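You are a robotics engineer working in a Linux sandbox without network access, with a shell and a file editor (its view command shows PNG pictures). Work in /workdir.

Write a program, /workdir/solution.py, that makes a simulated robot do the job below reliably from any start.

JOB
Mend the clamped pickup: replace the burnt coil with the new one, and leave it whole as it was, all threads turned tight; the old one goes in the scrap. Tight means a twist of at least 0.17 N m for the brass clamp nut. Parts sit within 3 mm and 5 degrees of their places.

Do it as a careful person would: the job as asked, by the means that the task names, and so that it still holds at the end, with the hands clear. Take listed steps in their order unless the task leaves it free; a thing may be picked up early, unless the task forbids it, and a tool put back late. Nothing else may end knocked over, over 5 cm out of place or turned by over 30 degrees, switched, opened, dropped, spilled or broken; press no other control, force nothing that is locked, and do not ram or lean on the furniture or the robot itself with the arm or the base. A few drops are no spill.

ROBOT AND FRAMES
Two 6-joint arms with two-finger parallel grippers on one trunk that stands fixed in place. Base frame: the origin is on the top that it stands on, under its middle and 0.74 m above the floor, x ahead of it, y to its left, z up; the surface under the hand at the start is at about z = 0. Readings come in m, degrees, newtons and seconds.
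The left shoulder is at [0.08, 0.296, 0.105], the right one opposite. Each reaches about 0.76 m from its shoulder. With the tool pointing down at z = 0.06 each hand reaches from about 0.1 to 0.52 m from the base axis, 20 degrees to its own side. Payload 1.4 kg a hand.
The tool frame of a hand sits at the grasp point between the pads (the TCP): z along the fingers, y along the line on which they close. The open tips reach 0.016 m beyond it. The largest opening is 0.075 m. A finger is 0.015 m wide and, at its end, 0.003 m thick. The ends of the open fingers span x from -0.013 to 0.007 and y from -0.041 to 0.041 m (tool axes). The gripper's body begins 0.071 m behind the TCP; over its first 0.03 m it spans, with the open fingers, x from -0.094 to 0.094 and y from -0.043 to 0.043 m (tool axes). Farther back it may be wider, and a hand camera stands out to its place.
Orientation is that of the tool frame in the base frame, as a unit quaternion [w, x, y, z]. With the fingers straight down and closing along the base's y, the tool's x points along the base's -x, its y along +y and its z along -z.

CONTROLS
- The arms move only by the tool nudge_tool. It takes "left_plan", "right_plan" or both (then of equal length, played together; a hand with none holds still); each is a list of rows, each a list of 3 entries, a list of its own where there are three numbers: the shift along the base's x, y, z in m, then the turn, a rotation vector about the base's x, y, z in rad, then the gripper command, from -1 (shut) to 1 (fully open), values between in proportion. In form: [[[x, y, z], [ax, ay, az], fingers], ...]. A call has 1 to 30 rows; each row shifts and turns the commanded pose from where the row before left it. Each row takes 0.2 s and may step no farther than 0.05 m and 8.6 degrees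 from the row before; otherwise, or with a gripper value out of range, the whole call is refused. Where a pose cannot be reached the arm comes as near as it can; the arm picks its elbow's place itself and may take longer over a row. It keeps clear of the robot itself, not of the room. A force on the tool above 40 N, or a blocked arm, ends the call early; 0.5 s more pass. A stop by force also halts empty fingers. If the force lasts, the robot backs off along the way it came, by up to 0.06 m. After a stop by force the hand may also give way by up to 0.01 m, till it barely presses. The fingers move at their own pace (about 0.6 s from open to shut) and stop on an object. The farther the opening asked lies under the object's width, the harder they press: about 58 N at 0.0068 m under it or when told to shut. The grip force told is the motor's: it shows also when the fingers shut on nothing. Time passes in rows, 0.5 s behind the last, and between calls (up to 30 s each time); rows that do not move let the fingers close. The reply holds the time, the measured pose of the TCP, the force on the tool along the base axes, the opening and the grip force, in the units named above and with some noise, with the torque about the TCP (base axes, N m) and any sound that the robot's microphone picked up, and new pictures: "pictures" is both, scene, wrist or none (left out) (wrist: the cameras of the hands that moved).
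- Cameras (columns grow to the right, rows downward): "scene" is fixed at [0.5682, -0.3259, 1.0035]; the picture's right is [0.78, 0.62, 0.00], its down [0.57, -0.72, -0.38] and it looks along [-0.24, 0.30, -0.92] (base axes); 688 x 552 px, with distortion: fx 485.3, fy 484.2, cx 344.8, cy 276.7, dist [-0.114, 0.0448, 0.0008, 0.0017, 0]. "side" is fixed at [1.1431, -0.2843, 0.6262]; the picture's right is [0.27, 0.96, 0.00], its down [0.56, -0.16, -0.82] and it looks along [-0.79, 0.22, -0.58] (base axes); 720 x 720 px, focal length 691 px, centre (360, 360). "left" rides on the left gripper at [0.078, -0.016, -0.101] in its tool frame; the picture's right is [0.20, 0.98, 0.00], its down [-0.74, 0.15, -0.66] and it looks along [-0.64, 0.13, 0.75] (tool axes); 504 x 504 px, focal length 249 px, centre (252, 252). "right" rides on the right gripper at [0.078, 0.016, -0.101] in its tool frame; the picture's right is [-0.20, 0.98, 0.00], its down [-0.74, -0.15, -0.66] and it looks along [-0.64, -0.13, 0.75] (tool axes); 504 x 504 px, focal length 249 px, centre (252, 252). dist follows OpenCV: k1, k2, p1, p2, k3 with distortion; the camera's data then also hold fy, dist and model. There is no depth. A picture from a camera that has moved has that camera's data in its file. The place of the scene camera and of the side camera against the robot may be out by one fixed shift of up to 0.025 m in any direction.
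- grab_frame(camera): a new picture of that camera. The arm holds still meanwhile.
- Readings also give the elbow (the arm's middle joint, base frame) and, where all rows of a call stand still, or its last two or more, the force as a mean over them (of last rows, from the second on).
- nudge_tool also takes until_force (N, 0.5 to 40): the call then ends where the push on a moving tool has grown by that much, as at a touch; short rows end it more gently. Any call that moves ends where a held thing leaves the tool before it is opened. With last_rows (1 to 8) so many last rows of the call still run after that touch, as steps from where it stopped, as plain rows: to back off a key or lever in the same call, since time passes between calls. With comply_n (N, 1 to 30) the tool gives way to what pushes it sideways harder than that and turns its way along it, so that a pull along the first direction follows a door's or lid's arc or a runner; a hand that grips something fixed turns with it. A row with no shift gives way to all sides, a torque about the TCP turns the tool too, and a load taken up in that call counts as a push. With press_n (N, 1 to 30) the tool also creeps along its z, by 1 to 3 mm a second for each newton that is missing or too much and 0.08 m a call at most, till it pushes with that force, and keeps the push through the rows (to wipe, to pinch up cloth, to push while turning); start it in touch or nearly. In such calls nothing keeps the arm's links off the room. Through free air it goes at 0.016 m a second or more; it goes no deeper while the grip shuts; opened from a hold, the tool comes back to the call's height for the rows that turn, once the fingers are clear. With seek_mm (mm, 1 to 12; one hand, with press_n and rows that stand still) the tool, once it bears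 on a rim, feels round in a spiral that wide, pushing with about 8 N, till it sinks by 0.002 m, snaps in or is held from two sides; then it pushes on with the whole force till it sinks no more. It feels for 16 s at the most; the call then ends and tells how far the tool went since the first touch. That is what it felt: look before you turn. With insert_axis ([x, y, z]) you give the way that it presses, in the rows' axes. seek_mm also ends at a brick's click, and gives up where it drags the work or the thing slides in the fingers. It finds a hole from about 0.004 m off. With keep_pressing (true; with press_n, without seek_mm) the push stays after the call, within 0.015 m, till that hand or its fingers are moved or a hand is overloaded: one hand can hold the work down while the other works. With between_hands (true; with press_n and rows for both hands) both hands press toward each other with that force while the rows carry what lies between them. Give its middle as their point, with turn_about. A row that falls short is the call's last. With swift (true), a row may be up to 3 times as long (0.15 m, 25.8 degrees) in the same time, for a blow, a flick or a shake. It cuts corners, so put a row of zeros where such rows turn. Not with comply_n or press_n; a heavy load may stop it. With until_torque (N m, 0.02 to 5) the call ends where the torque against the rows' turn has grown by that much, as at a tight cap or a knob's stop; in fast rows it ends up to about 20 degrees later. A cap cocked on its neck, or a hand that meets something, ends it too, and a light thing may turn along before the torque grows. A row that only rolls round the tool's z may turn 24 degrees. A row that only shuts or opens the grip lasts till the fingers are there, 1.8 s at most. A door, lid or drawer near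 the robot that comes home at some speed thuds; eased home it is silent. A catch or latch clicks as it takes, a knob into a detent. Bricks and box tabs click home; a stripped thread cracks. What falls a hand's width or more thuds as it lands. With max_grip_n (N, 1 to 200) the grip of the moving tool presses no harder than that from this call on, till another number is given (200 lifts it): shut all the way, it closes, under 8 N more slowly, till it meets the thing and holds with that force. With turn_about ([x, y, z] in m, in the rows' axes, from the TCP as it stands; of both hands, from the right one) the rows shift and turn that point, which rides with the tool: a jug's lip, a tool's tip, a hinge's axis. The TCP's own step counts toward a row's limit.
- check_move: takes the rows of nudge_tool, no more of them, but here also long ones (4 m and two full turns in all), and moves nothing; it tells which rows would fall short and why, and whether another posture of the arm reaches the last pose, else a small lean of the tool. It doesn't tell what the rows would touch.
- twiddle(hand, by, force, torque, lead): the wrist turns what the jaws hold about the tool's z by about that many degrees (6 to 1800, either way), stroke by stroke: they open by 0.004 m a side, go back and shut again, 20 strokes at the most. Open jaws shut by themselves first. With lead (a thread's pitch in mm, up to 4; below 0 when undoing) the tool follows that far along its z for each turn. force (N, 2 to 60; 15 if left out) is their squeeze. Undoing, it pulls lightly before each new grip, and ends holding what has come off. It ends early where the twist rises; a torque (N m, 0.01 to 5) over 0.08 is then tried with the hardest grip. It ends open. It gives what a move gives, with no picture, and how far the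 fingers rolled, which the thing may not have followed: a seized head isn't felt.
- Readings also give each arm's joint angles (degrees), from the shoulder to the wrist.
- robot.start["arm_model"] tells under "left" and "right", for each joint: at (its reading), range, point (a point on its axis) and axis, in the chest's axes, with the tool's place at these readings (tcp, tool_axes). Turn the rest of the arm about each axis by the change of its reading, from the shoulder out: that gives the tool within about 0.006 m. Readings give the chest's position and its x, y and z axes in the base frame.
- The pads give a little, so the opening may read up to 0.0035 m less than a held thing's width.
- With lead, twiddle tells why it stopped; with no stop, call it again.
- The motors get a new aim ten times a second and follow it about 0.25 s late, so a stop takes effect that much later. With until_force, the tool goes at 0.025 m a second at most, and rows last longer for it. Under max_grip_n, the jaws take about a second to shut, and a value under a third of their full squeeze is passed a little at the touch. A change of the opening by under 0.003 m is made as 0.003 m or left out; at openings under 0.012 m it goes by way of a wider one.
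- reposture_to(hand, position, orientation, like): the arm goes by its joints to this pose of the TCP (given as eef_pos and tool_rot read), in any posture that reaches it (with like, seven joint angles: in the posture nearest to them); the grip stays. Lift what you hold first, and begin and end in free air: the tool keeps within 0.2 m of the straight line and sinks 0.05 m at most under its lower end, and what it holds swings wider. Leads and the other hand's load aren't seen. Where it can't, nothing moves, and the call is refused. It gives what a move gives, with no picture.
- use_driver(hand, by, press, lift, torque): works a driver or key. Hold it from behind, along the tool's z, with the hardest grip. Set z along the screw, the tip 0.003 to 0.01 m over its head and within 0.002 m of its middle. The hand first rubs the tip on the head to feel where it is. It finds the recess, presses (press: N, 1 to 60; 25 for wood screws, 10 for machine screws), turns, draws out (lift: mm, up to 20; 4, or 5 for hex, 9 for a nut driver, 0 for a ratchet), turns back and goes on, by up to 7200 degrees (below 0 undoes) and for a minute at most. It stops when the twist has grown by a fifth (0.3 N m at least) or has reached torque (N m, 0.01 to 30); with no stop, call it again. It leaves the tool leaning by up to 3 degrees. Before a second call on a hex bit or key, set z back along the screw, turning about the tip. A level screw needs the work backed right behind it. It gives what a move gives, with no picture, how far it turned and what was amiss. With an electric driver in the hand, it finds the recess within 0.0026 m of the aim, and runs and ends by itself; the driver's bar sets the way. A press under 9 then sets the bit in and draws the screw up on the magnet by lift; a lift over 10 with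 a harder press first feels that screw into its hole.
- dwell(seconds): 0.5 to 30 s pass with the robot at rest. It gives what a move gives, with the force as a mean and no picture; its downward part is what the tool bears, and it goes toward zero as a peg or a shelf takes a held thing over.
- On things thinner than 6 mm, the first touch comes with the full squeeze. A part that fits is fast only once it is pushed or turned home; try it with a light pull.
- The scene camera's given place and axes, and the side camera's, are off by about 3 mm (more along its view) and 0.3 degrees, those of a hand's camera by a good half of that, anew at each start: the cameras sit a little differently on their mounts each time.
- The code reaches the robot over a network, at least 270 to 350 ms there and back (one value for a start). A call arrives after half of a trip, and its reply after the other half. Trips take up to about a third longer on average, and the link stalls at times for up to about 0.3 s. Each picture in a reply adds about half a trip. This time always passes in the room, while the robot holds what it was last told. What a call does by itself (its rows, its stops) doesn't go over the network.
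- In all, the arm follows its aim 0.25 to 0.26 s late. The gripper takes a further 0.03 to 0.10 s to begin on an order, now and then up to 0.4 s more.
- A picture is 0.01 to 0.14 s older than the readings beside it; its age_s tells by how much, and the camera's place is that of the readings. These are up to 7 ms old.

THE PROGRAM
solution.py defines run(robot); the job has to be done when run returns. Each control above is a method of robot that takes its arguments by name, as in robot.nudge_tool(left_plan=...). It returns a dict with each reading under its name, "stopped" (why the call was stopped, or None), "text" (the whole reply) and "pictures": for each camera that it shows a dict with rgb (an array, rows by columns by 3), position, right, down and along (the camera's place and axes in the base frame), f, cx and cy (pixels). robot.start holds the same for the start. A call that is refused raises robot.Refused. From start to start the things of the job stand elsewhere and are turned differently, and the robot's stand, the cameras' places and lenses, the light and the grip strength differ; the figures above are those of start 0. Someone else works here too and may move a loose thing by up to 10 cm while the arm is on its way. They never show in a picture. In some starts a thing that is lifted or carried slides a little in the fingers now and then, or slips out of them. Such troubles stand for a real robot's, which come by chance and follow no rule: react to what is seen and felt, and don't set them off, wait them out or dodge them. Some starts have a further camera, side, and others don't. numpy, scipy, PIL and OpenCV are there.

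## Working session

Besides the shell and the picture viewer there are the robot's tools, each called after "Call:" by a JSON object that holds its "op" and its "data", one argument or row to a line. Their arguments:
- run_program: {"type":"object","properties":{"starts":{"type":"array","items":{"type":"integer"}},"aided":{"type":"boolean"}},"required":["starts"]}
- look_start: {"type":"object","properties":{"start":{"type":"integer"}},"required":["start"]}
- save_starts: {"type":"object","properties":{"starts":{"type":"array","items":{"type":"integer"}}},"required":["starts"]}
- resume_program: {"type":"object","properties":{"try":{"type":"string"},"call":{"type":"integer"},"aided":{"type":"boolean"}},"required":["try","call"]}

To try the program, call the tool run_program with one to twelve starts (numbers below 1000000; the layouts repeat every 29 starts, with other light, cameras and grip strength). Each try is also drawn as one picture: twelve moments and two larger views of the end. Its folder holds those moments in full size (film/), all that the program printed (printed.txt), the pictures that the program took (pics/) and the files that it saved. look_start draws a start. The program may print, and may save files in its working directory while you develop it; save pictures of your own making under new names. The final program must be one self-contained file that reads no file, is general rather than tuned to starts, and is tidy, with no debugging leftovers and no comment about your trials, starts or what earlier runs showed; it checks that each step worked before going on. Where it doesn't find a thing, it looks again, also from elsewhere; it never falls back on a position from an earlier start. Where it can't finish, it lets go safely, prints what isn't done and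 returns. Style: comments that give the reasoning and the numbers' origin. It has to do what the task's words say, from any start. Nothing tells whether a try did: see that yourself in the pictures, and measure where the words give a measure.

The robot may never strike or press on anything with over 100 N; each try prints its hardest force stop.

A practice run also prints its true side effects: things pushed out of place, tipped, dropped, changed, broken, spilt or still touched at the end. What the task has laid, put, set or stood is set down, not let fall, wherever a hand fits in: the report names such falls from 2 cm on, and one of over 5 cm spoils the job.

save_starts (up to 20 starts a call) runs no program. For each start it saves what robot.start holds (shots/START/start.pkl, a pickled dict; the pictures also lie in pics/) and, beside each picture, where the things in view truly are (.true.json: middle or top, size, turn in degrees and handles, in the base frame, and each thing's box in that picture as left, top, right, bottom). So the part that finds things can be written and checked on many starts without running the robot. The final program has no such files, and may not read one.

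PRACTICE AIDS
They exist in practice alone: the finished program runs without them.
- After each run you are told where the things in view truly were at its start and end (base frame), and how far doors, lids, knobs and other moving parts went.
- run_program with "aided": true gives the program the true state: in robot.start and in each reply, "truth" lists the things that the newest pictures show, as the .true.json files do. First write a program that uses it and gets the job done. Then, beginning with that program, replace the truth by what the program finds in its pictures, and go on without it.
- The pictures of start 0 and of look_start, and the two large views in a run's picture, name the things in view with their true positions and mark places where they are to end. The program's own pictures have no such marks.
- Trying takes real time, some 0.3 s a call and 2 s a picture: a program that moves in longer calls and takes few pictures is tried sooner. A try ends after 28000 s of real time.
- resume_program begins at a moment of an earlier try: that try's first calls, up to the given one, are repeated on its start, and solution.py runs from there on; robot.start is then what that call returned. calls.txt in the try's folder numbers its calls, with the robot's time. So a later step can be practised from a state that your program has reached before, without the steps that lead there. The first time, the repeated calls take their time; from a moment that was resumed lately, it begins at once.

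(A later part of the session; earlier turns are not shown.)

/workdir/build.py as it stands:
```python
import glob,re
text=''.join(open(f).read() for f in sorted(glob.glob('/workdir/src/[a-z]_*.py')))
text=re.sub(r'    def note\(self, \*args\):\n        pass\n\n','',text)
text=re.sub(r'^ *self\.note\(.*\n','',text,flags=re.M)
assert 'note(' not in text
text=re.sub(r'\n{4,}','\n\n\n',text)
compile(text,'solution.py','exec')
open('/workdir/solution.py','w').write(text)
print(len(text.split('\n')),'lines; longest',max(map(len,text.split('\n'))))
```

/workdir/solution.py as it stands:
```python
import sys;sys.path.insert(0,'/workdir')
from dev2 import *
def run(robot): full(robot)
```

```bash
cd /workdir && python3 build.py && wc solution.py && python3 -m pyflakes solution.py; sed -n 1,420p solution.py
```

```text
1731 lines; longest 131
 1730 10499 86967 solution.py
"""Replace the burnt coil of the clamped pickup."""

import re
from contextlib import suppress
from functools import cached_property

import cv2
import numpy as np
from scipy.optimize import least_squares
from scipy.spatial.transform import Rotation


# ---------------------------------------------------------------- frames
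# Poses are 4 x 4 matrices, lengths are in metres, and angles are in degrees unless
# they belong to a rotation vector.

inv, norm = np.linalg.inv, np.linalg.norm
UP = np.array([0.0, 0.0, 1.0])


def rotation(vector):
    return Rotation.from_rotvec(vector).as_matrix()


def rotation_vector(matrix):
    return Rotation.from_matrix(matrix[..., :3, :3]).as_rotvec()


def frame(place=(0, 0, 0), axes=None):
    pose = np.eye(4)
    pose[:3, 3] = place
    if axes is not None:
        pose[:3, :3] = axes
    return pose


def level(x=0.0, y=0.0, z=0.0, yaw=0.0):
    return frame((x, y, z), rotation(UP * np.radians(yaw)))


def lifted(pose, height):
    return level(z=height) @ pose


def moved(pose, points):
    return np.asarray(points) @ pose[:3, :3].T + pose[:3, 3]


def twist(six):
    return frame(six[:3], rotation(six[3:]))


def untwist(pose):
    return np.r_[pose[:3, 3], rotation_vector(pose)]


def yaw_of(pose):
    return np.degrees(np.arctan2(pose[1, 0], pose[0, 0]))


def tilt_of(pose):
    return np.degrees(np.arccos(np.clip(pose[2, 2], -1, 1)))


def wrapped(angle, period=360):
    return (angle + period / 2) % period - period / 2


def spread(across, height, tilt, yaw):
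    """Standard deviations of a pose in its own axes, from millimetres and degrees."""
    return np.r_[np.ones(2) * across / 1000, height / 1000, np.radians(np.r_[np.ones(2) * tilt, yaw])]


def steps(reach, step):
    return np.arange(-(reach // step), reach // step + 1) * step


def grid(*axes):
    return np.stack(np.meshgrid(*axes, indexing="ij"), axis=-1)


# ---------------------------------------------------------------- shapes

class Block:
    """An upright prism with a rounded rectangle for its outline; a flat mark if it has no height.

    `edges` names the edges that show well in pictures: (t)op rim, (b)ottom rim, (s)ides.
    A block without any is only a bounding box.
    """

    def __init__(self, length, width, corner, bottom, top, x=0.0, y=0.0, fillet=0.0, edges="tb"):
        self.bottom, self.top, self.fillet, self.edges = bottom, top, fillet, edges
        self.centre, self.size = np.array([x, y]), np.array([length, width])
        half = self.size / 2 - corner
        points, normals = [], []
        for quarter, signs in enumerate(((1, 1), (-1, 1), (-1, -1), (1, -1))):
            count = max(3, round(corner / 0.001)) if corner else 0
            for angle in (quarter + (np.arange(count) + 0.5) / max(count, 1)) * np.pi / 2:
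                normals.append(np.array([np.cos(angle), np.sin(angle)]))
                points.append(half * signs + corner * normals[-1])
            normal = np.array(((0, 1), (-1, 0), (0, -1), (1, 0))[quarter], float)
            side = 2 * half[quarter % 2]
            count = round(side / 0.002)
            for along in (np.arange(count) + 0.5) / max(count, 1) * side:
                normals.append(normal)
                points.append(half * signs + corner * normal + along * np.array([-normal[1], normal[0]]))
        self.points = np.c_[np.array(points) + self.centre, np.zeros(len(points))]
        self.normals = np.c_[np.array(normals), np.zeros(len(points))]
        angles = np.arange(16) * np.pi / 8
        around = np.c_[np.cos(angles), np.sin(angles)]
        self.planes = np.r_[np.c_[around, np.zeros(16)], [UP, -UP]]
        self.offsets = np.r_[abs(around) @ half + corner + around @ self.centre, top, -bottom]

    def outline(self, eye):
        """Points on the edges that face the eye, and the edges' directions there."""
        facing = np.sum((eye - self.points) * self.normals, axis=1) > 0
        tangents = np.cross(UP, self.normals)
        points, directions = [np.zeros((0, 3))], [np.zeros((0, 3))]
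        if "t" in self.edges:
            # A rounded rim shows where the ray grazes it, or half way round on the near side.
            core = self.points + self.top * UP - self.fillet * (self.normals + UP)
            out = np.where(facing[:, None], self.normals + UP, np.cross(tangents, eye - core))
            shown = facing | (eye[2] > self.top)
            points.append((core + self.fillet * out / norm(out, axis=1, keepdims=True))[shown])
            directions.append(tangents[shown])
        if "b" in self.edges:
            shown = facing | (eye[2] < self.bottom)
            points.append(self.points[shown] + self.bottom * UP)
            directions.append(-tangents[shown])
        if "s" in self.edges:
            radius, away = self.size[0] / 2, eye[:2] - self.centre
            heights = np.arange(self.bottom + 0.002, self.top - 0.001, 0.002)
            for sign in (-1, 1) if norm(away) > 2 * radius else ():
                angle = np.arctan2(away[1], away[0]) + sign * np.arccos(radius / norm(away))
                flank = self.centre + radius * np.array([np.cos(angle), np.sin(angle)])
                points.append(np.c_[np.tile(flank, (len(heights), 1)), heights])
                directions.append(np.tile(-sign * UP, (len(heights), 1)))
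        return np.vstack(points), np.vstack(directions)

    def hides(self, eye, points, margin):
        """Which of the points lie behind this block, grown by `margin`."""
        if self.top == self.bottom or not self.edges:
            return np.zeros(len(points), bool)
        slope = (points - eye) @ self.planes.T
        reach = (self.offsets + margin - self.planes @ eye) / np.where(slope == 0, 1e-12, slope)
        return np.where(slope < 0, reach, 0).max(axis=1) < np.where(slope >= 0, reach, 1).min(axis=1)

    def headroom(self, points):
        """Height of the points over this block, taken 4 mm too wide."""
        over = (abs(points[..., :2] - self.centre) < self.size / 2 + 0.004).all(axis=-1)
        return np.where(over, points[..., 2] - self.top, np.inf)


class Wire:
    """A chain of straight edges that hides nothing."""

    def __init__(self, corners):
        pairs = list(zip(corners[:-1], corners[1:]))
        pieces = [np.linspace(a, b, 3 + int(norm(b - a) / 0.002))[1:-1] for a, b in pairs]
        self.points = np.vstack(pieces)
        self.directions = np.vstack([np.tile((b - a) / norm(b - a), (len(piece), 1))
                                     for (a, b), piece in zip(pairs, pieces)])

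    def outline(self, eye):
        return self.points, self.directions

    def hides(self, eye, points, margin):
        return np.zeros(len(points), bool)


class Placed:
    """A block set at a pose."""

    def __init__(self, block, pose):
        self.block, self.pose, self.back = block, pose, inv(pose)

    def outline(self, eye):
        points, directions = self.block.outline(moved(self.back, eye))
        return moved(self.pose, points), directions @ self.pose[:3, :3].T

    def hides(self, eye, points, margin):
        return self.block.hides(moved(self.back, eye), moved(self.back, points), margin)

    def headroom(self, points):
        return self.block.headroom(moved(self.back, points))


def placed(shape, pose):
    return [Placed(block, pose) for block in shape]


def disc(diameter, bottom, top=None, x=0.0, edges="t", fillet=0.0):
    return Block(diameter, diameter, diameter / 2, bottom, bottom if top is None else top, x, 0.0, fillet, edges)


def on_side(block):
    """The shape of a block that lies on its long side."""
    length, width = block.size
    return [Block(length, block.top, 0, 0, width, edges=""),
            Placed(block, frame((0, block.top / 2, width / 2), rotation([np.pi / 2, 0, 0])))]


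def outline_of(shape, pose, eye, others=()):
    """The edge points of a shape, in its own frame, that neither it nor the other blocks hide."""
    own_eye = moved(inv(pose), eye)
    pieces = [block.outline(own_eye) for block in shape]
    points, directions = (np.vstack(arrays) for arrays in zip(*pieces))
    owner = np.repeat(np.arange(len(shape)), [len(piece[0]) for piece in pieces])
    hidden = np.zeros(len(points), bool)
    for index, block in enumerate(shape):
        hidden |= block.hides(own_eye, points, -0.0005) & (owner != index)
    for block in others:
        hidden |= block.hides(eye, moved(pose, points), 0.0005)
    return points[~hidden], directions[~hidden]


# ---------------------------------------------------------------- the things of the job
# Sizes are those of the parts as the hand cameras show them. Each shape has its origin
# under its middle and its length along x.

STUD_X, STUD_TOP = 0.062, 0.066
PIN_X, PIN_TOP = 0.025, 0.037
BOARD_TOP, TRAY_FLOOR, TRAY_RIM = 0.009, 0.004, 0.025
PITCH = 0.001  # rise of a nut in one turn
THREAD_LENGTH = 0.006  # a nut that has risen so far is free


# Colours are tests on View.colours, in which the mat is (0, 0, 1).
def mat(red, blue, light):
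    return (np.hypot(red, blue) < 0.075) & (light > 0.4) & (light < 1.6)


def board(red, blue, light):
    return (abs(red - 0.5) < 0.17) & (abs(blue - 0.08) < 0.06) & (light > 0.35)


def not_bench(red, blue, light):
    return ~mat(red, blue, light) & ~board(red, blue, light)


def orange(red, blue, light):
    return (red > np.where(light > 1.35, 0.27, 0.45)) & (blue < -0.04 - 0.12 * red) & (blue > -red)


def scorched(red, blue, light):
    return (abs(red + blue - 0.3) < 0.14) & (abs(red - blue - 0.43) < 0.28) & (light < 1.15)


def cream(red, blue, light):
    return (abs(red - 0.14) < 0.1) & (abs(blue + 0.06) < 0.17) & (light > 1.15)


def blue_paint(red, blue, light):
    return blue - red > 0.15


def brass(red, blue, light):
    return (blue < -0.25) & (red < -blue)


def red_plastic(red, blue, light):
    return (red > 0.68) & (abs(blue) < 0.13)


class Thing:
    """A thing of the job and what is believed about it.

    `shapes` are the ways it can lie, the upright one first. `seat` is its place in the jig's
    frame, and `entry` how far over that it first meets the pins, the coil or the studs.
    """

    def __init__(self, name, shapes, colour, seat=(0, 0, 0), entry=0.0):
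        self.name, self.shapes, self.colour = name, shapes, colour
        self.seat, self.entry = frame(seat), entry
        self.pose = None
        self.grip = None  # the tool's pose in its frame when it was last taken
        self.slant = 0  # how far the hand has to lean outward over its seat
        self.astray = False  # dropped, or not found where it was put, and not held since
        self.lie(shapes[0])

    def lie(self, shape):
        self.shape, self.upright = shape, shape is self.shapes[0]
        (self.length, self.width), self.height = shape[0].size, shape[0].top
        self.round, self.sideways = self.length == self.width, self.height > self.width

    def lies_under(self, pose, margin):
        x, y, _ = abs(moved(inv(self.pose), pose[:3, 3]))
        return x < self.length / 2 + margin and y < self.width / 2 + margin

    def corners(self):
        return grid([-self.length / 2, self.length / 2], [-self.width / 2, self.width / 2],
                    [0, self.height]).reshape(-1, 3)


def pole_marks(height):
    return [disc(0.0047, height, x=0.01 * (index - 2.5)) for index in range(6)]


# The jig's sides mirror the mat, so only its top rim is of use.
JIG = [Block(0.1591, 0.0689, 0, 0, 0.018, fillet=0.001, edges="t"),
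       *(disc(0.005, 0.018, STUD_TOP, x, "ts") for x in (-STUD_X, STUD_X))]
MAGNETS = [Block(0.0884, 0.0157, 0, 0.018, 0.025, y=y, edges="t") for y in (-0.0116, 0.0116)]
PINS = [disc(0.0033, 0.025, PIN_TOP, x, "ts") for x in (-PIN_X, PIN_X)]
COIL = [Block(0.080, 0.0304, 0.0152, 0, 0.0133), *pole_marks(0.0133)]
COVER = [Block(0.0882, 0.038, 0.0062, 0, 0.0178, fillet=0.0003), *pole_marks(0.0178)]
OVERTURNED_COVER = [COVER[0], Block(0.0822, 0.032, 0.0035, 0.0178, 0.0178, edges="t")]
BAR = [Block(0.148, 0.0218, 0.0053, 0.0006, 0.0105, fillet=0.0007),
       *(disc(0.0078, 0.0105, x=x) for x in (-STUD_X, STUD_X))]
NUT = [disc(0.0244, 0.0002, 0.0123, edges="tb", fillet=0.0006), disc(0.006, 0.0123)]
TRAY = [Block(0.150, 0.110, 0.012, 0, TRAY_RIM)]

# The ways a dropped part may come to lie. All but the cover are the same on both faces.
COILS = [COIL, on_side(COIL[0])]
COVERS = [COVER, on_side(COVER[0]), OVERTURNED_COVER]
BARS = [BAR, on_side(BAR[0])]
NUTS = [NUT, on_side(disc(0.0244, 0, 0.0123, edges="tbs"))]


# ---------------------------------------------------------------- seeing

EDGE_DIRECTIONS = 12
STRONG_EDGE = 12.0  # grey levels a pixel; the grain and the mat's mottle stay under about 8


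def camera_pose(picture):
    left, _, right = np.linalg.svd(np.array([picture["right"], picture["down"], picture["along"]], float).T)
    return frame(picture["position"], left @ right)


class View:
    """A picture with the pose that its camera is believed to have had."""

    def __init__(self, picture, pose):
        self.image, self.pose = picture["rgb"].astype(np.float32), pose
        self.focal = np.array([picture["f"], picture.get("fy", picture["f"])])
        self.centre = np.array([picture["cx"], picture["cy"]]) - 0.5
        self.distortion = picture.get("dist")
        self.clear = np.pad(np.ones(np.array(self.image.shape[:2]) - 6, np.uint8), 3)

    def pixels(self, points):
        local = moved(inv(self.pose), points)
        flat = np.clip(local[..., :2] / np.maximum(local[..., 2:], 1e-3), -1.5, 1.5)
        if self.distortion is not None:
            k1, k2, p1, p2, k3 = self.distortion
            x, y = flat[..., :1], flat[..., 1:]
            r = x * x + y * y
            skew = [2 * p1 * x * y + p2 * (r + 2 * x * x), p1 * (r + 2 * y * y) + 2 * p2 * x * y]
            flat = flat * (1 + r * (k1 + r * (k2 + r * k3))) + np.concatenate(skew, axis=-1)
        return flat * self.focal + self.centre

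    def cells(self, points):
        """Row and column of each point; what is out of the picture falls on its blanked border."""
        pixels = np.clip(np.rint(self.pixels(points)), 0, np.array(self.clear.shape[::-1]) - 1).astype(int)
        return pixels[..., 1], pixels[..., 0]

    def blank(self, polygon):
        corners = np.rint(self.pixels(polygon)).astype(np.int32)
        cv2.fillPoly(self.clear, [corners], 0)
        cv2.polylines(self.clear, [corners], True, 0, 7)

    def trace(self, pose, points, directions):
        """Pixels of edge points, with the edges' unit normals there."""
        pixels = self.pixels(moved(pose, points))
        along = self.pixels(moved(pose, points + 1e-4 * directions)) - pixels
        return pixels, along[:, ::-1] * [-1, 1] / (norm(along, axis=1, keepdims=True) + 1e-12)

    def nearest_edges(self, pixels, normals, reach):
        """Distance along each normal to the likeliest edge within `reach` pixels, and its strength."""
        offsets = steps(reach + 1, 0.5)
        line = pixels[:, None] + offsets[:, None] * normals[:, None]
        profile = 0
        for side in (-1, 0, 1):
            places = (line + side * (normals[:, ::-1] * [1, -1])[:, None]).astype(np.float32)
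            profile += cv2.remap(self.image, places, None, cv2.INTER_CUBIC, borderMode=cv2.BORDER_REPLICATE) / 3
        slope = norm(profile[:, 2:] - profile[:, :-2], axis=2)
        before, here, after, offsets = slope[:, :-2], slope[:, 1:-1], slope[:, 2:], offsets[2:-2]
        merit = (here >= before) * (here > after) * np.minimum(here, 80) ** 0.7 * np.exp(-(offsets / reach) ** 2)
        best = np.arange(len(pixels)), merit.argmax(axis=1)
        bend = np.minimum(before[best] - 2 * here[best] + after[best], -1e-6)
        found = merit[best] > 0
        return (offsets[best[1]] + 0.25 * (before[best] - after[best]) / bend) * found, here[best] * found

    @cached_property
    def edge_maps(self):
        """For each direction, how surely an edge with that normal passes near each pixel."""
        smooth = cv2.GaussianBlur(self.image, (0, 0), 1)
        right, down = cv2.Sobel(smooth, -1, 1, 0) / 8, cv2.Sobel(smooth, -1, 0, 1) / 8
        angles = np.arange(EDGE_DIRECTIONS, dtype=np.float32) * np.pi / EDGE_DIRECTIONS
        maps = np.array([norm(right * np.cos(angle) + down * np.sin(angle), axis=2) for angle in angles])
        maps = np.clip((maps - 2) / 10, 0, 1) * (maps / (maps.max(axis=0) + 1e-6)) ** 8
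        maps = np.array([cv2.GaussianBlur(cv2.dilate(one, np.ones((3, 3))), (0, 0), 1.5) for one in maps])
        return np.where(self.clear, maps, 0.25)

    @cached_property
    def colours(self):
        """Log of red and of blue over green, and the brightness, each against the green mat's."""
        image = cv2.GaussianBlur(self.image, (0, 0), 0.8) + 4
        red, blue = np.log(image[..., 0] / image[..., 1]), np.log(image[..., 2] / image[..., 1])
        light = image.max(axis=2)
        # Colour casts run from blue to yellow, so they leave the sum of the two nearly alone.
        mat = (red + blue < -0.11) & (abs(red - blue) < 0.22) & (red < -0.02) & (light > 50)
        if mat.sum() < 2000:
            return red + 0.11, blue + 0.09, light / 130
        return red - np.median(red[mat]), blue - np.median(blue[mat]), light / np.median(light[mat])

    def share(self, colour, points):
        """Whether each point has the colour (1 or 0); not a number where it is out of sight."""
        cells = self.cells(points)
        return np.where(self.clear[cells], colour(*(layer[cells] for layer in self.colours)), np.nan)


def likely_poses(view, shape, guess, doubt, others=(), count=4):
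    """Try a grid of poses within two standard deviations and keep those with most edges in place."""
    pixel = norm(guess[:3, 3] - view.pose[:3, 3]) / view.focal[0]
    step = max(3 * pixel, doubt[:2].min() / 9)
    shifts = grid(*map(steps, 2 * doubt[:3], (step, step, 2 * step))).reshape(-1, 3) @ guess[:3, :3].T
    turns = grid(*map(steps, 2 * doubt[3:], np.radians((7, 5, 3.5)))).reshape(-1, 3)
    points, directions = outline_of(shape, guess, view.pose[:3, 3], others)
    found = []
    for turn in turns if len(points) else ():
python3.13: No module named pyflakes
```

```bash
cd /workdir && sed -n 420,900p solution.py
```

```text
    for turn in turns if len(points) else ():
        pose = guess @ frame(axes=rotation(turn))
        few = slice(None, None, 1 + len(points) // 100)
        _, normals = view.trace(pose, points[few], directions[few])
        bins = np.rint(np.arctan2(normals[:, 1], normals[:, 0]) / np.pi * EDGE_DIRECTIONS).astype(int)
        rows, columns = view.cells(moved(pose, points[few]) + shifts[:, None])
        merit = view.edge_maps[bins % EDGE_DIRECTIONS, rows, columns].mean(axis=1)
        found.append((merit.max(), frame(shifts[merit.argmax()]) @ pose))
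    return [pose for _, pose in sorted(found, key=lambda pair: -pair[0])[:count]]


def fit(view, shape, start, guess, doubt, others=(), reaches=(6, 4, 3, 2, 1.5, 1.5)):
    """Pull a shape's edges onto the picture's; returns the pose and the share of edges that match."""
    pose = start
    for reach in reaches:
        points, directions = outline_of(shape, pose, view.pose[:3, 3], others)
        seen = view.clear[view.cells(moved(pose, points))] > 0
        if seen.sum() < max(15, 0.25 * len(points)):
            return pose, 0.0
        points = points[seen]
        pixels, normals = view.trace(pose, points, directions[seen])
        gaps, strength = view.nearest_edges(pixels, normals, reach)
        slopes = np.stack([np.sum((view.pixels(moved(pose @ twist(1e-5 * axis), points)) - pixels) * normals, axis=1)
                           for axis in np.eye(6)], axis=1) / 1e-5
        strayed, change = untwist(inv(guess) @ pose), np.zeros(6)
        for _ in range(6):
            weights = np.clip((strength - 8) / 30, 0, 1) / (1 + ((gaps - slopes @ change) / (0.3 * reach)) ** 2) ** 2
            change = np.linalg.solve(slopes.T * weights @ slopes + np.diag(doubt ** -2.0),
                                     slopes.T @ (weights * gaps) - strayed / doubt ** 2)
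        pose = pose @ twist(change)
    return pose, np.mean((abs(gaps - slopes @ change) < 1) & (strength > STRONG_EDGE))


def locate(view, shape, guess, doubt, others=()):
    starts = [guess] + likely_poses(view, shape, guess, doubt, others)
    return max((fit(view, shape, start, guess, doubt, others) for start in starts), key=lambda pair: pair[1])


def colour_match(view, thing, pose):
    """How much more of the thing's colour shows just inside its top rim than just outside."""
    block = thing.shape[0]
    inside, outside = (view.share(thing.colour, moved(pose, block.points + UP * block.top + gap * block.normals))
                       for gap in (-0.003, 0.005))
    return max(0, np.nansum(inside - outside)) / max(10, np.isfinite(inside - outside).sum())


def is_phantom(view, thing, pose, blocks):
    """Whether a fit lacks the thing's colour, or the blocks' edges that it should hide show through it."""
    top = grid(steps(thing.length / 2 - 0.003, 0.002), steps(thing.width / 2 - 0.003, 0.002), thing.height)
    coloured = view.share(thing.colour, moved(pose, top))
    if np.nansum(coloured) <= 0.2 * np.isfinite(coloured).sum():  # glare may leave no more than a fifth
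        return True
    eye = view.pose[:3, 3]
    points, directions = outline_of(blocks, np.eye(4), eye)
    behind = np.any([block.hides(eye, points, -0.002) for block in placed(thing.shape, pose)], axis=0)
    behind &= view.clear[view.cells(points)] > 0
    if behind.sum() < 20:
        return False
    gaps, strength = view.nearest_edges(*view.trace(np.eye(4), points[behind], directions[behind]), 2)
    return np.mean((abs(gaps) < 1) & (strength > STRONG_EDGE)) > 0.5


def patches(view, thing, low, high, count, floor=0.0):
    """Level poses between two corners where a patch of the thing's size and colour lies at height `floor`."""
    cell, ring = 0.004, 0.014
    points = grid(np.arange(low[0], high[0], cell), np.arange(low[1], high[1], cell), floor + thing.height)[:, :, 0]
    foreign = np.nan_to_num(view.share(not_bench, points), nan=0.5).astype(np.float32)
    own = np.nan_to_num(view.share(thing.colour, points), nan=0.2).astype(np.float32)
    window = grid(*[steps(thing.length / 2 + 2 * ring, cell)] * 2, 0)[:, :, 0]
    yaws, merits = np.arange(0, 1 if thing.round else 180, 7.5), []
    for yaw in yaws:
        outside = (abs(moved(level(yaw=-yaw), window))[..., :2] - [thing.length / 2, thing.width / 2]).max(axis=2)
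        box, border = outside < 0, (outside > cell) & (outside < cell + ring)
        merits.append(cv2.filter2D(0.6 * own + 0.4 * foreign, -1, box / box.sum())
                      - cv2.filter2D(0.4 * own + 0.3 * foreign, -1, border / border.sum()))
    best, merit, found = np.argmax(merits, axis=0), np.max(merits, axis=0), []
    for _ in range(count):
        index = np.unravel_index(merit.argmax(), merit.shape)
        found.append((level(*points[index][:2], floor, yaws[best[index]]), merit[index]))
        merit[norm(points - points[index], axis=2) < 0.6 * thing.length] = -1
    return found


# ---------------------------------------------------------------- an arm

FULL_OPENING, FULL_GRIP = 0.075, 200
TIP = 0.016  # how far the fingertips reach beyond the TCP
ROW_TURN = np.radians(8.3)  # just under the limit for a row
DOWN = frame(axes=np.diag([-1.0, 1.0, -1.0]))
EASY_REACH = 0.33  # distance from a shoulder at which an upright hand has room to spare
LEAST_BEND = 29  # the elbow is straight at 14 degrees; near that, its friction reads as a force of 40 N

# Corners of a shut finger's outline in the tool frame: inner edge (0, 1), tip (2), outer edge (3),
# and where that ends on the finger nearer to the camera (4) and on the farther one (5).
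FINGER = np.array([[-48.6, 3.0, -27.7], [-12.5, 0.8, 12.3], [4.0, 4.1, 16.8],
                   [4.1, 8.8, -10.1], [6.4, 24.1, -51.9], [0.6, 27.9, -44.1]]) / 1000
BODY_ROW = 345  # the gripper's body fills a hand picture from this row down


def hand_points(opening):
    """Points in the tool frame that outline the fingers and the gripper's body."""
    half = opening / 2
    finger = np.r_[np.linspace([-0.013, half + 0.003, TIP], [-0.072, half + 0.02, -0.055], 10),
                   np.linspace([0.007, half + 0.004, TIP], [0.005, half + 0.009, -0.01], 4),
                   np.linspace([0.005, half + 0.009, -0.01], [0.008, half + 0.028, -0.05], 6)]
    body = grid(np.linspace(-0.094, 0.094, 11), [-0.043, 0, 0.043], [-0.071, -0.1]).reshape(-1, 3)
    return np.r_[finger, finger * [1, -1, 1], body]


class Mishap(Exception):
    """A step did not work out; it may be tried again."""


class Arm:
    """One arm with its gripper and camera.

    The joints read a few degrees off. `offsets` holds the estimate of that, and all poses
    that go in and out of this class are corrected by it.
    """

    def __init__(self, robot, side):
        self.robot, self.side, self.reply = robot, side, robot.start
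        model = robot.start["arm_model"][side]
        chest = frame(robot.start["chest position"], np.transpose(robot.start["chest axes"]))
        self.moving = np.ptp(model["range"], axis=1) > 0
        axes = np.array(model["axis"])[self.moving] @ chest[:3, :3].T
        self.axes = axes / norm(axes, axis=1, keepdims=True)
        self.pivots = moved(chest, model["point"])[self.moving]
        self.rest = np.array(model["at"])[self.moving]
        self.rest_pose = chest @ frame(model["tcp"], rotation(rotation_vector(np.transpose(model["tool_axes"]))))
        self.limits = np.array(model["range"])[self.moving].T
        self.limits[0, 2] = LEAST_BEND
        self.offsets = np.zeros(6)
        self.calibrated = False
        self.mount = inv(self.read_pose) @ camera_pose(robot.start["pictures"][side])
        self.mount_checks = []
        self.aim = self.read_pose
        self.opening = self.reading("gripper_width")
        self.home = self.angles
        self.held = self.grasp = None  # the thing in the fingers and its pose in the tool frame

    def reading(self, name):
        return self.reply[f"{self.side}_{name}"]

    @property
    def angles(self):
        return np.array(self.reading("joint angles"))[self.moving]

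    @property
    def read_pose(self):
        return frame(self.reading("eef_pos"), Rotation.from_quat(np.roll(self.reading("tool_rot"), -1)).as_matrix())

    @property
    def pose(self):
        return self.corrected(self.read_pose, self.angles, self.offsets)

    def corrected(self, read_pose, angles, offsets):
        (plain, true), _ = self.forward(np.array([angles, angles + offsets]))
        return true @ inv(plain) @ read_pose

    def forward(self, angles):
        """Tool poses and their Jacobians for rows of joint angles."""
        poses = np.tile(np.eye(4), (len(angles), 1, 1))
        link, axes, pivots = poses.copy(), [], []
        for axis, pivot, turn in zip(self.axes, self.pivots, np.radians(angles - self.rest).T):
            axes.append(poses[:, :3, :3] @ axis)
            pivots.append(poses[:, :3, :3] @ pivot + poses[:, :3, 3])
            link[:, :3, :3] = rotation(turn[:, None] * axis)
            link[:, :3, 3] = pivot - link[:, :3, :3] @ pivot
            poses = poses @ link
        poses = poses @ self.rest_pose
        columns = [np.c_[np.cross(axis, poses[:, :3, 3] - pivot), axis] for axis, pivot in zip(axes, pivots)]
        return poses, np.stack(columns, axis=2)

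    def solve(self, goals, margin=4.0):
        """Joint angles for tool poses, and whether each is reached `margin` degrees inside the limits."""
        goals = np.asarray(goals)
        # Start facing the goal, with the wrist's last two joints in the middle of their ranges.
        angles = np.tile(np.r_[self.rest[:4], 90, 0], (len(goals), 1))
        away, at_rest = goals[:, :2, 3] - self.pivots[0, :2], self.rest_pose[:2, 3] - self.pivots[0, :2]
        angles[:, 0] += np.degrees(np.arctan2(away[:, 1], away[:, 0]) - np.arctan2(at_rest[1], at_rest[0])) * self.axes[0, 2]
        weights = np.repeat([1, 0.15], 3)  # a radian counts as much as the hand is long
        for _ in range(30):
            poses, slopes = self.forward(angles + self.offsets)
            turn = Rotation.from_matrix(goals[:, :3, :3] @ poses[:, :3, :3].transpose(0, 2, 1)).as_rotvec()
            error, slopes = np.c_[goals[:, :3, 3] - poses[:, :3, 3], turn] * weights, slopes * weights[:, None]
            if abs(error).max() < 2e-5:
                break
            across = slopes.transpose(0, 2, 1)
            change = np.degrees(np.linalg.solve(across @ slopes + 1e-4 * np.eye(6), across @ error[..., None])[..., 0])
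            change /= np.maximum(1, abs(change).max(axis=1, keepdims=True) / 15)
            angles = np.clip(angles + change, self.limits[0] + margin, self.limits[1] - margin)
        return angles, norm(error, axis=1) < 0.001

    def rows_to(self, goals, start, stride, swing=ROW_TURN):
        """Rows that lead the command from `start` through the goals, and the pose they end at."""
        angles, _ = self.solve(goals, 0)
        plain, true = self.forward(angles)[0], self.forward(angles + self.offsets)[0]
        rows = []
        for pose in plain @ inv(true) @ np.asarray(goals):
            shift, turn = pose[:3, 3] - start[:3, 3], rotation_vector(pose @ inv(start))
            count = int(max(norm(shift) / stride, norm(turn) / swing)) + 1
            rows += [self.row(shift / count, turn / count)] * count
            start = pose
        return rows, start

    def row(self, shift=(0, 0, 0), turn=(0, 0, 0)):
        fingers = np.clip(2 * self.opening / FULL_OPENING - 1, -1, 1)
        return [[float(value) for value in shift], [float(value) for value in turn], float(fingers)]

    def play(self, rows, **options):
        """Run rows; returns whether they were cut short."""
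        for first in range(0, len(rows), 30):
            self.reply = self.robot.nudge_tool(**{f"{self.side}_plan": rows[first:first + 30]}, **options)
            cut_short = bool(self.reply["stopped"]) or "out of reach" in self.reply["text"]
            if cut_short:
                self.aim = self.read_pose
                break
        if self.held and ("left the tool" in self.reply["text"] or self.reading("gripper_width") < 0.3 * self.held.width):
            lost, self.held = self.held, None
            lost.pose, lost.astray = None, True
            raise Mishap(f"the {lost.name} slipped out of the fingers")
        return cut_short

    def move(self, *goals, stride=0.03, bound=False, **options):
        """Move through the goals; returns whether the move was cut short.

        A free hand steps from where it is, which takes out the joints' lag. One that is `bound`
        by something fixed steps from its last command, so that the push does not build up.
        """
        rows, self.aim = self.rows_to(goals, self.aim if bound else self.read_pose, stride)
        return self.play(rows + [self.row()], **options)

    def settle(self, goal, within=0.0007):
        """Friction holds the joints off their aim, so step again by what is missing."""
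        for _ in range(4):
            if self.move(goal, stride=0.015):
                raise Mishap(f"the {self.side} hand was stopped short of its aim")
            missing = goal[:3, 3] - self.pose[:3, 3]
            if self.reading("contact_force")[2] > 10 and missing[2] < 0:  # it stands on something: ease off
                self.move(lifted(self.pose, 0.004))
                break
            if norm(missing) < within:
                break

    def route(self, goal, height):
        """Up to `height`, across on the joints' own arc, which keeps the roll in range, and down."""
        start = self.pose
        (end,), (reached,) = self.solve([goal], 0)
        if not reached:
            raise Mishap(f"the {self.side} arm cannot reach where it has to go")
        count = 2 + int(abs(end - self.angles).max() / 7)
        poses = self.forward(np.linspace(self.angles, end, count) + self.offsets)[0]
        poses[:, 2, 3] = np.linspace(max(start[2, 3], height), max(goal[2, 3], height), count)
        return [*self.drawn_in(poses[int(start[2, 3] > height):]), goal]

    def drawn_in(self, poses):
        """The poses, moved toward the shoulder where they would stretch the arm."""
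        poses = np.array(poses)
        for _ in range(8):
            stretched = ~self.solve(poses, 1)[1] & (norm(poses[:, :2, 3] - self.pivots[0, :2], axis=1) > EASY_REACH)
            if not stretched.any():
                break
            poses[stretched, :2, 3] += 0.015 * (self.pivots[0, :2] - poses[stretched, :2, 3])
        return poses

    def is_clear(self, *goals):
        """The robot's own check of poses, which knows of its mast, its base and the other arm."""
        angles, _ = self.solve(goals[:1], 0)
        halfway = self.forward((angles + self.angles) / 2 + self.offsets)[0][0]  # keeps the roll's direction
        rows, _ = self.rows_to([lifted(halfway, 0.02), *goals], self.read_pose, np.inf, np.inf)
        verdict = self.robot.check_move(**{f"{self.side}_plan": rows}).get(f"{self.side} hand would fall short", "")
        return set(re.findall(r"\d+", verdict.split("(")[0])) <= {"1"}

    def travel(self, goal, height):
        self.move(*self.route(goal, height), stride=0.035)
        if "robot's body" in self.reply["text"]:  # farther ahead there is room to swing round
            ahead = level(x=0.08)
            start, end = (lifted(pose, max(0, height - pose[2, 3])) for pose in (self.pose, goal))
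            if not self.move(start, ahead @ start):
                self.move(*self.route(ahead @ end, height), end, goal)
        if self.reply["stopped"] or norm((goal - self.pose)[:3, 3]) > 0.025:  # it may trail by a centimetre
            raise Mishap(f"the {self.side} hand was stopped on its way")

    def open(self, opening):
        self.opening, self.held = min(opening, FULL_OPENING), None
        self.play([self.row()] * 2)

    def shut(self, force):
        self.opening = 0.0
        self.play([self.row()] * 3, max_grip_n=force)
        return self.reading("gripper_width")

    def finger_outlines(self):
        """Both fingers' corners, the one on the camera's side first."""
        corners = FINGER + [0, self.reading("gripper_width") / 2, 0]
        near = np.sign(self.mount[1, 3])
        return corners[[0, 1, 2, 3, 4]] * [1, near, 1], corners[[0, 1, 2, 3, 5]] * [1, -near, 1]

    def look(self):
        picture = self.robot.grab_frame(camera=self.side)["pictures"][self.side]
        if len(self.mount_checks) < 5 and self.reading("gripper_width") > FULL_OPENING - 0.001:
            self.check_mount(View(picture, self.mount))
        pose = self.pose
        view = View(picture, pose @ self.mount)
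        view.clear[BODY_ROW:] = 0
        for corners in self.finger_outlines():
            roots = [corners[4] + [0.005, 0, -0.025], corners[4] * [0, 1, 0] + [-0.07, 0, -0.07], [-0.07, corners[0, 1], -0.05]]
            view.blank(moved(pose, np.r_[corners, roots]))
        return view

    def check_mount(self, view):
        """The camera sits a millimetre or two off its given place; the open fingers show where."""
        wires = [Wire(part) for corners in self.finger_outlines() for part in (corners[:2], corners[2:])]
        seen, match = fit(view, wires, np.eye(4), np.eye(4), spread(2, 2, 0.1, 0.1), reaches=(8, 6, 4, 3, 2, 1.5))
        if match > 0.75:
            self.mount_checks.append(self.mount[:3, 3] - seen[:3, 3])
            self.mount = frame(np.median(self.mount_checks, axis=0), self.mount[:3, :3])

    def calibrate(self, sightings):
        """Find the joint offsets with which all sightings show one level thing standing on the bench.

        A sighting is the read pose, the joint angles and the thing's pose in the tool frame.
        Backlash leaves about 1.2 mm and 0.5 degrees unexplained; offsets are about 2 degrees.
        """
        def misfit(values):
            errors = [untwist(inv(self.corrected(read_pose, angles, values[:6])) @ level(*values[6:8], 0, values[8]) @ inv(seen))
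                      / spread(1.2, 1.2, 0.5, 0.5) for read_pose, angles, seen in sightings]
            return np.concatenate(errors + [values[:6] / 2])

        first = sightings[0][0] @ sightings[0][2]
        values = least_squares(misfit, np.r_[self.offsets, first[:2, 3], yaw_of(first)], loss="soft_l1", f_scale=2).x
        self.offsets = values[:6]
        return level(*values[6:8], 0, values[8])


# ---------------------------------------------------------------- the job

TRAVEL = 0.105  # TCP height at which a held part clears the studs by 2 cm
GRIP = 40  # N for carrying and for running the nuts
TRIES = 8  # for each step
PLAY = 0.022  # how much wider than a part the fingers open
PAD = np.array([-0.002, 0, TIP])  # middle of the pads' ends in the tool frame
CLEAR, SURE, LIKELY = 0.75, 0.6, 0.35  # shares of matching edges; glare can wash out half of them
TIGHT = 0.34  # N m as read: twice what is asked, as the wrist's friction adds up to 0.1
ELBOW_ROOM = 0.15  # nearer to the robot's mast or to an arm's base, a hand cannot turn freely


def turned(pose, yaw):
    return pose @ level(yaw=yaw)


def turned_like(pose, other):
    """The pose or its half turn, whichever points more nearly as the other does."""
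    return turned(pose, 180 * (abs(wrapped(yaw_of(pose) - yaw_of(other))) > 90))


def levelled(pose):
    return level(*pose[:3, 3], yaw_of(pose))


def grip_pose(height, yaw=0.0, pitch=0.0, lean=0.0):
    """The tool's pose in a thing's frame, with the fingertips `height` over its underside."""
    axes = Rotation.from_euler("ZXY", [yaw, lean, pitch], degrees=True).as_matrix()
    return frame(UP * height, axes) @ DOWN @ frame(-PAD)


def nut_grip(nut, yaw=0.0):
    """The fingertips hold a nut 3.5 mm up its side, clear of the bar, and a little higher when slanted."""
    return grip_pose(0.0035 + 0.004 * np.sin(np.radians(nut.slant)), yaw, nut.slant)


def is_square(grip):
    """Whether a grip is nearly upright, with the pads flat on the thing's sides."""
    return tilt_of(grip) > 165 and abs(grip[2, 1]) < 0.05


class Job:
    def __init__(self, robot):
        self.robot = robot
        self.arms = [Arm(robot, "left"), Arm(robot, "right")]
        self.cameras = [camera for camera in ("scene", "side") if camera in robot.start["pictures"]]
        self.arm = None  # the one that works at the jig
        self.jig, self.tray = Thing("jig", [JIG], not_bench), Thing("scrap tray", [TRAY], red_plastic)
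        self.burnt = Thing("burnt coil", COILS, scorched, (0, 0, 0.025), 0.012)
        self.coil = Thing("new coil", COILS, orange, (0, 0, 0.025), 0.012)
        self.cover = Thing("cover", COVERS, cream, (0, 0, 0.025), 0.013)
        self.bar = Thing("clamp bar", BARS, blue_paint, (0, 0, 0.043), 0.023)
        self.nuts = [Thing("clamp nut", NUTS, brass, (x, 0, 0.053), 0.013) for x in (-STUD_X, STUD_X)]
        self.parts = [self.burnt, self.coil, self.cover, self.bar, *self.nuts]
        self.fitted = {part: part.seat for part in self.parts if part is not self.coil}  # poses on the jig
        self.scene_shift = np.zeros(3)
        self.bench_views = []
        self.turns = dict.fromkeys(self.nuts, 0.0)  # how far each nut has been counted off the bar
        self.roll_ranges = {}
        self.surveyed = False

    def other(self, arm):
        return self.arms[arm is self.arms[0]]

    def nearer_arm(self, thing):
        return min(self.arms, key=lambda arm: norm(arm.pivots[0, :2] - thing.pose[:2, 3]))

    # ------------------------------------------------------------ finding things

    def fixed_view(self, camera):
        picture = self.robot.grab_frame(camera=camera)["pictures"][camera]
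        return View(picture, frame(self.scene_shift * (camera == "scene")) @ camera_pose(picture))

    def jig_shape(self, without=None):
        shape = list(JIG)
        if self.cover not in self.fitted:
            shape += MAGNETS + PINS
        for part, pose in self.fitted.items():
            if part is not without:
                shape += placed(part.shape, pose)
        return shape

    def spot(self, view, thing, low=(0, -0.6), high=(0.95, 0.6)):
        """The best place for a thing in a wide view and its merit, which is about 1.8 for a clear sight."""
        found = []
        for shape in reversed(thing.shapes if thing.astray else [thing.shape]):
            thing.lie(shape)
            for pose, merit in patches(view, thing, low, high, 5):
                if merit > 0.3 and self.is_possible(view, thing, pose):
                    pose, match = locate(view, self.jig_shape() if thing is self.jig else shape, pose, spread(6, 1, 0.5, 4))
                    if thing is self.jig:  # glare may leave nothing of it but the outline
                        match = (match + fit(view, JIG[:1], pose, pose, spread(2, 1, 0.5, 2), reaches=(2, 1.5))[1]) / 2
                    found.append((pose, merit + match))
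        return max(found, key=lambda pair: pair[1], default=(None, 0))

    def taken(self, view, pose, thing):
        """Whether what shows at this pose is another part of the same shape."""
        top = moved(pose, UP * thing.height)
        width = thing.width * view.focal[0] / norm(top - view.pose[:3, 3])
        return any(norm(view.pixels(moved(other.pose, UP * other.height)) - view.pixels(top)) < 0.7 * width
                   for other in self.parts if other is not thing and other.shapes is thing.shapes and other.pose is not None)

    def outlooks(self):
        """Views of the bench: the fixed cameras', then more with each arm swung to the middle."""
        yield from map(self.fixed_view, self.cameras)
        for arm in self.arms:
            self.make_way(arm)
            inward = -45 * np.sign(arm.pivots[0, 1])
            for roll in (0, 70, -70):
                goal = level(*arm.pivots[0, :2], 0.16, inward) @ level(0.28, yaw=roll) @ DOWN
                if arm.is_clear(goal):
                    arm.travel(goal, TRAVEL)
                    yield arm.look()
                    if roll == 0:
                        yield from map(self.fixed_view, self.cameras)

    def find(self, thing):
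        """Search the bench. A poorer sight counts only after every outlook has been tried."""
        best = (None, 0)
        for view in self.outlooks():
            best = max(best, self.spot(view, thing), key=lambda pair: pair[1])
            if best[1] > 1.5:
                break
        if best[1] < 1.15:
            thing.astray = thing in self.parts
            raise Mishap(f"the {thing.name} is nowhere to be seen")
        thing.pose = levelled(best[0])

    def is_possible(self, view, thing, pose):
        """Rule out fits that are seen edge on, as those match any line, or that lie in or on another thing."""
        eye = moved(inv(pose), view.pose[:3, 3])
        in_jig = thing is not self.jig and self.jig.pose is not None and self.jig.lies_under(pose, 0) and pose[2, 3] < 0.012
        too_steep = tilt_of(pose) > (45 if thing.astray else 30)
        return eye[2] > 0.25 * norm(eye) and not (too_steep or in_jig or self.taken(view, pose, thing))

    def sighting(self, arm, view, thing, guess, doubt, without=None):
        """A thing's best pose near a guess, and how well it matches."""
        others = [block for part in (arm.held, without) if part for block in placed(part.shape, part.pose)]
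        if thing is self.jig:
            pose, match = locate(view, self.jig_shape(without), guess, doubt, others)
        else:
            jig = placed(self.jig_shape(), self.jig.pose) if self.jig.pose is not None else []
            pose, match = locate(view, thing.shape, guess, doubt, others + jig)
            match += 0.25 * colour_match(view, thing, pose) - 0.05  # shadow takes away edges, but hardly the colour
            if thing.astray and jig and is_phantom(view, thing, pose, jig):
```

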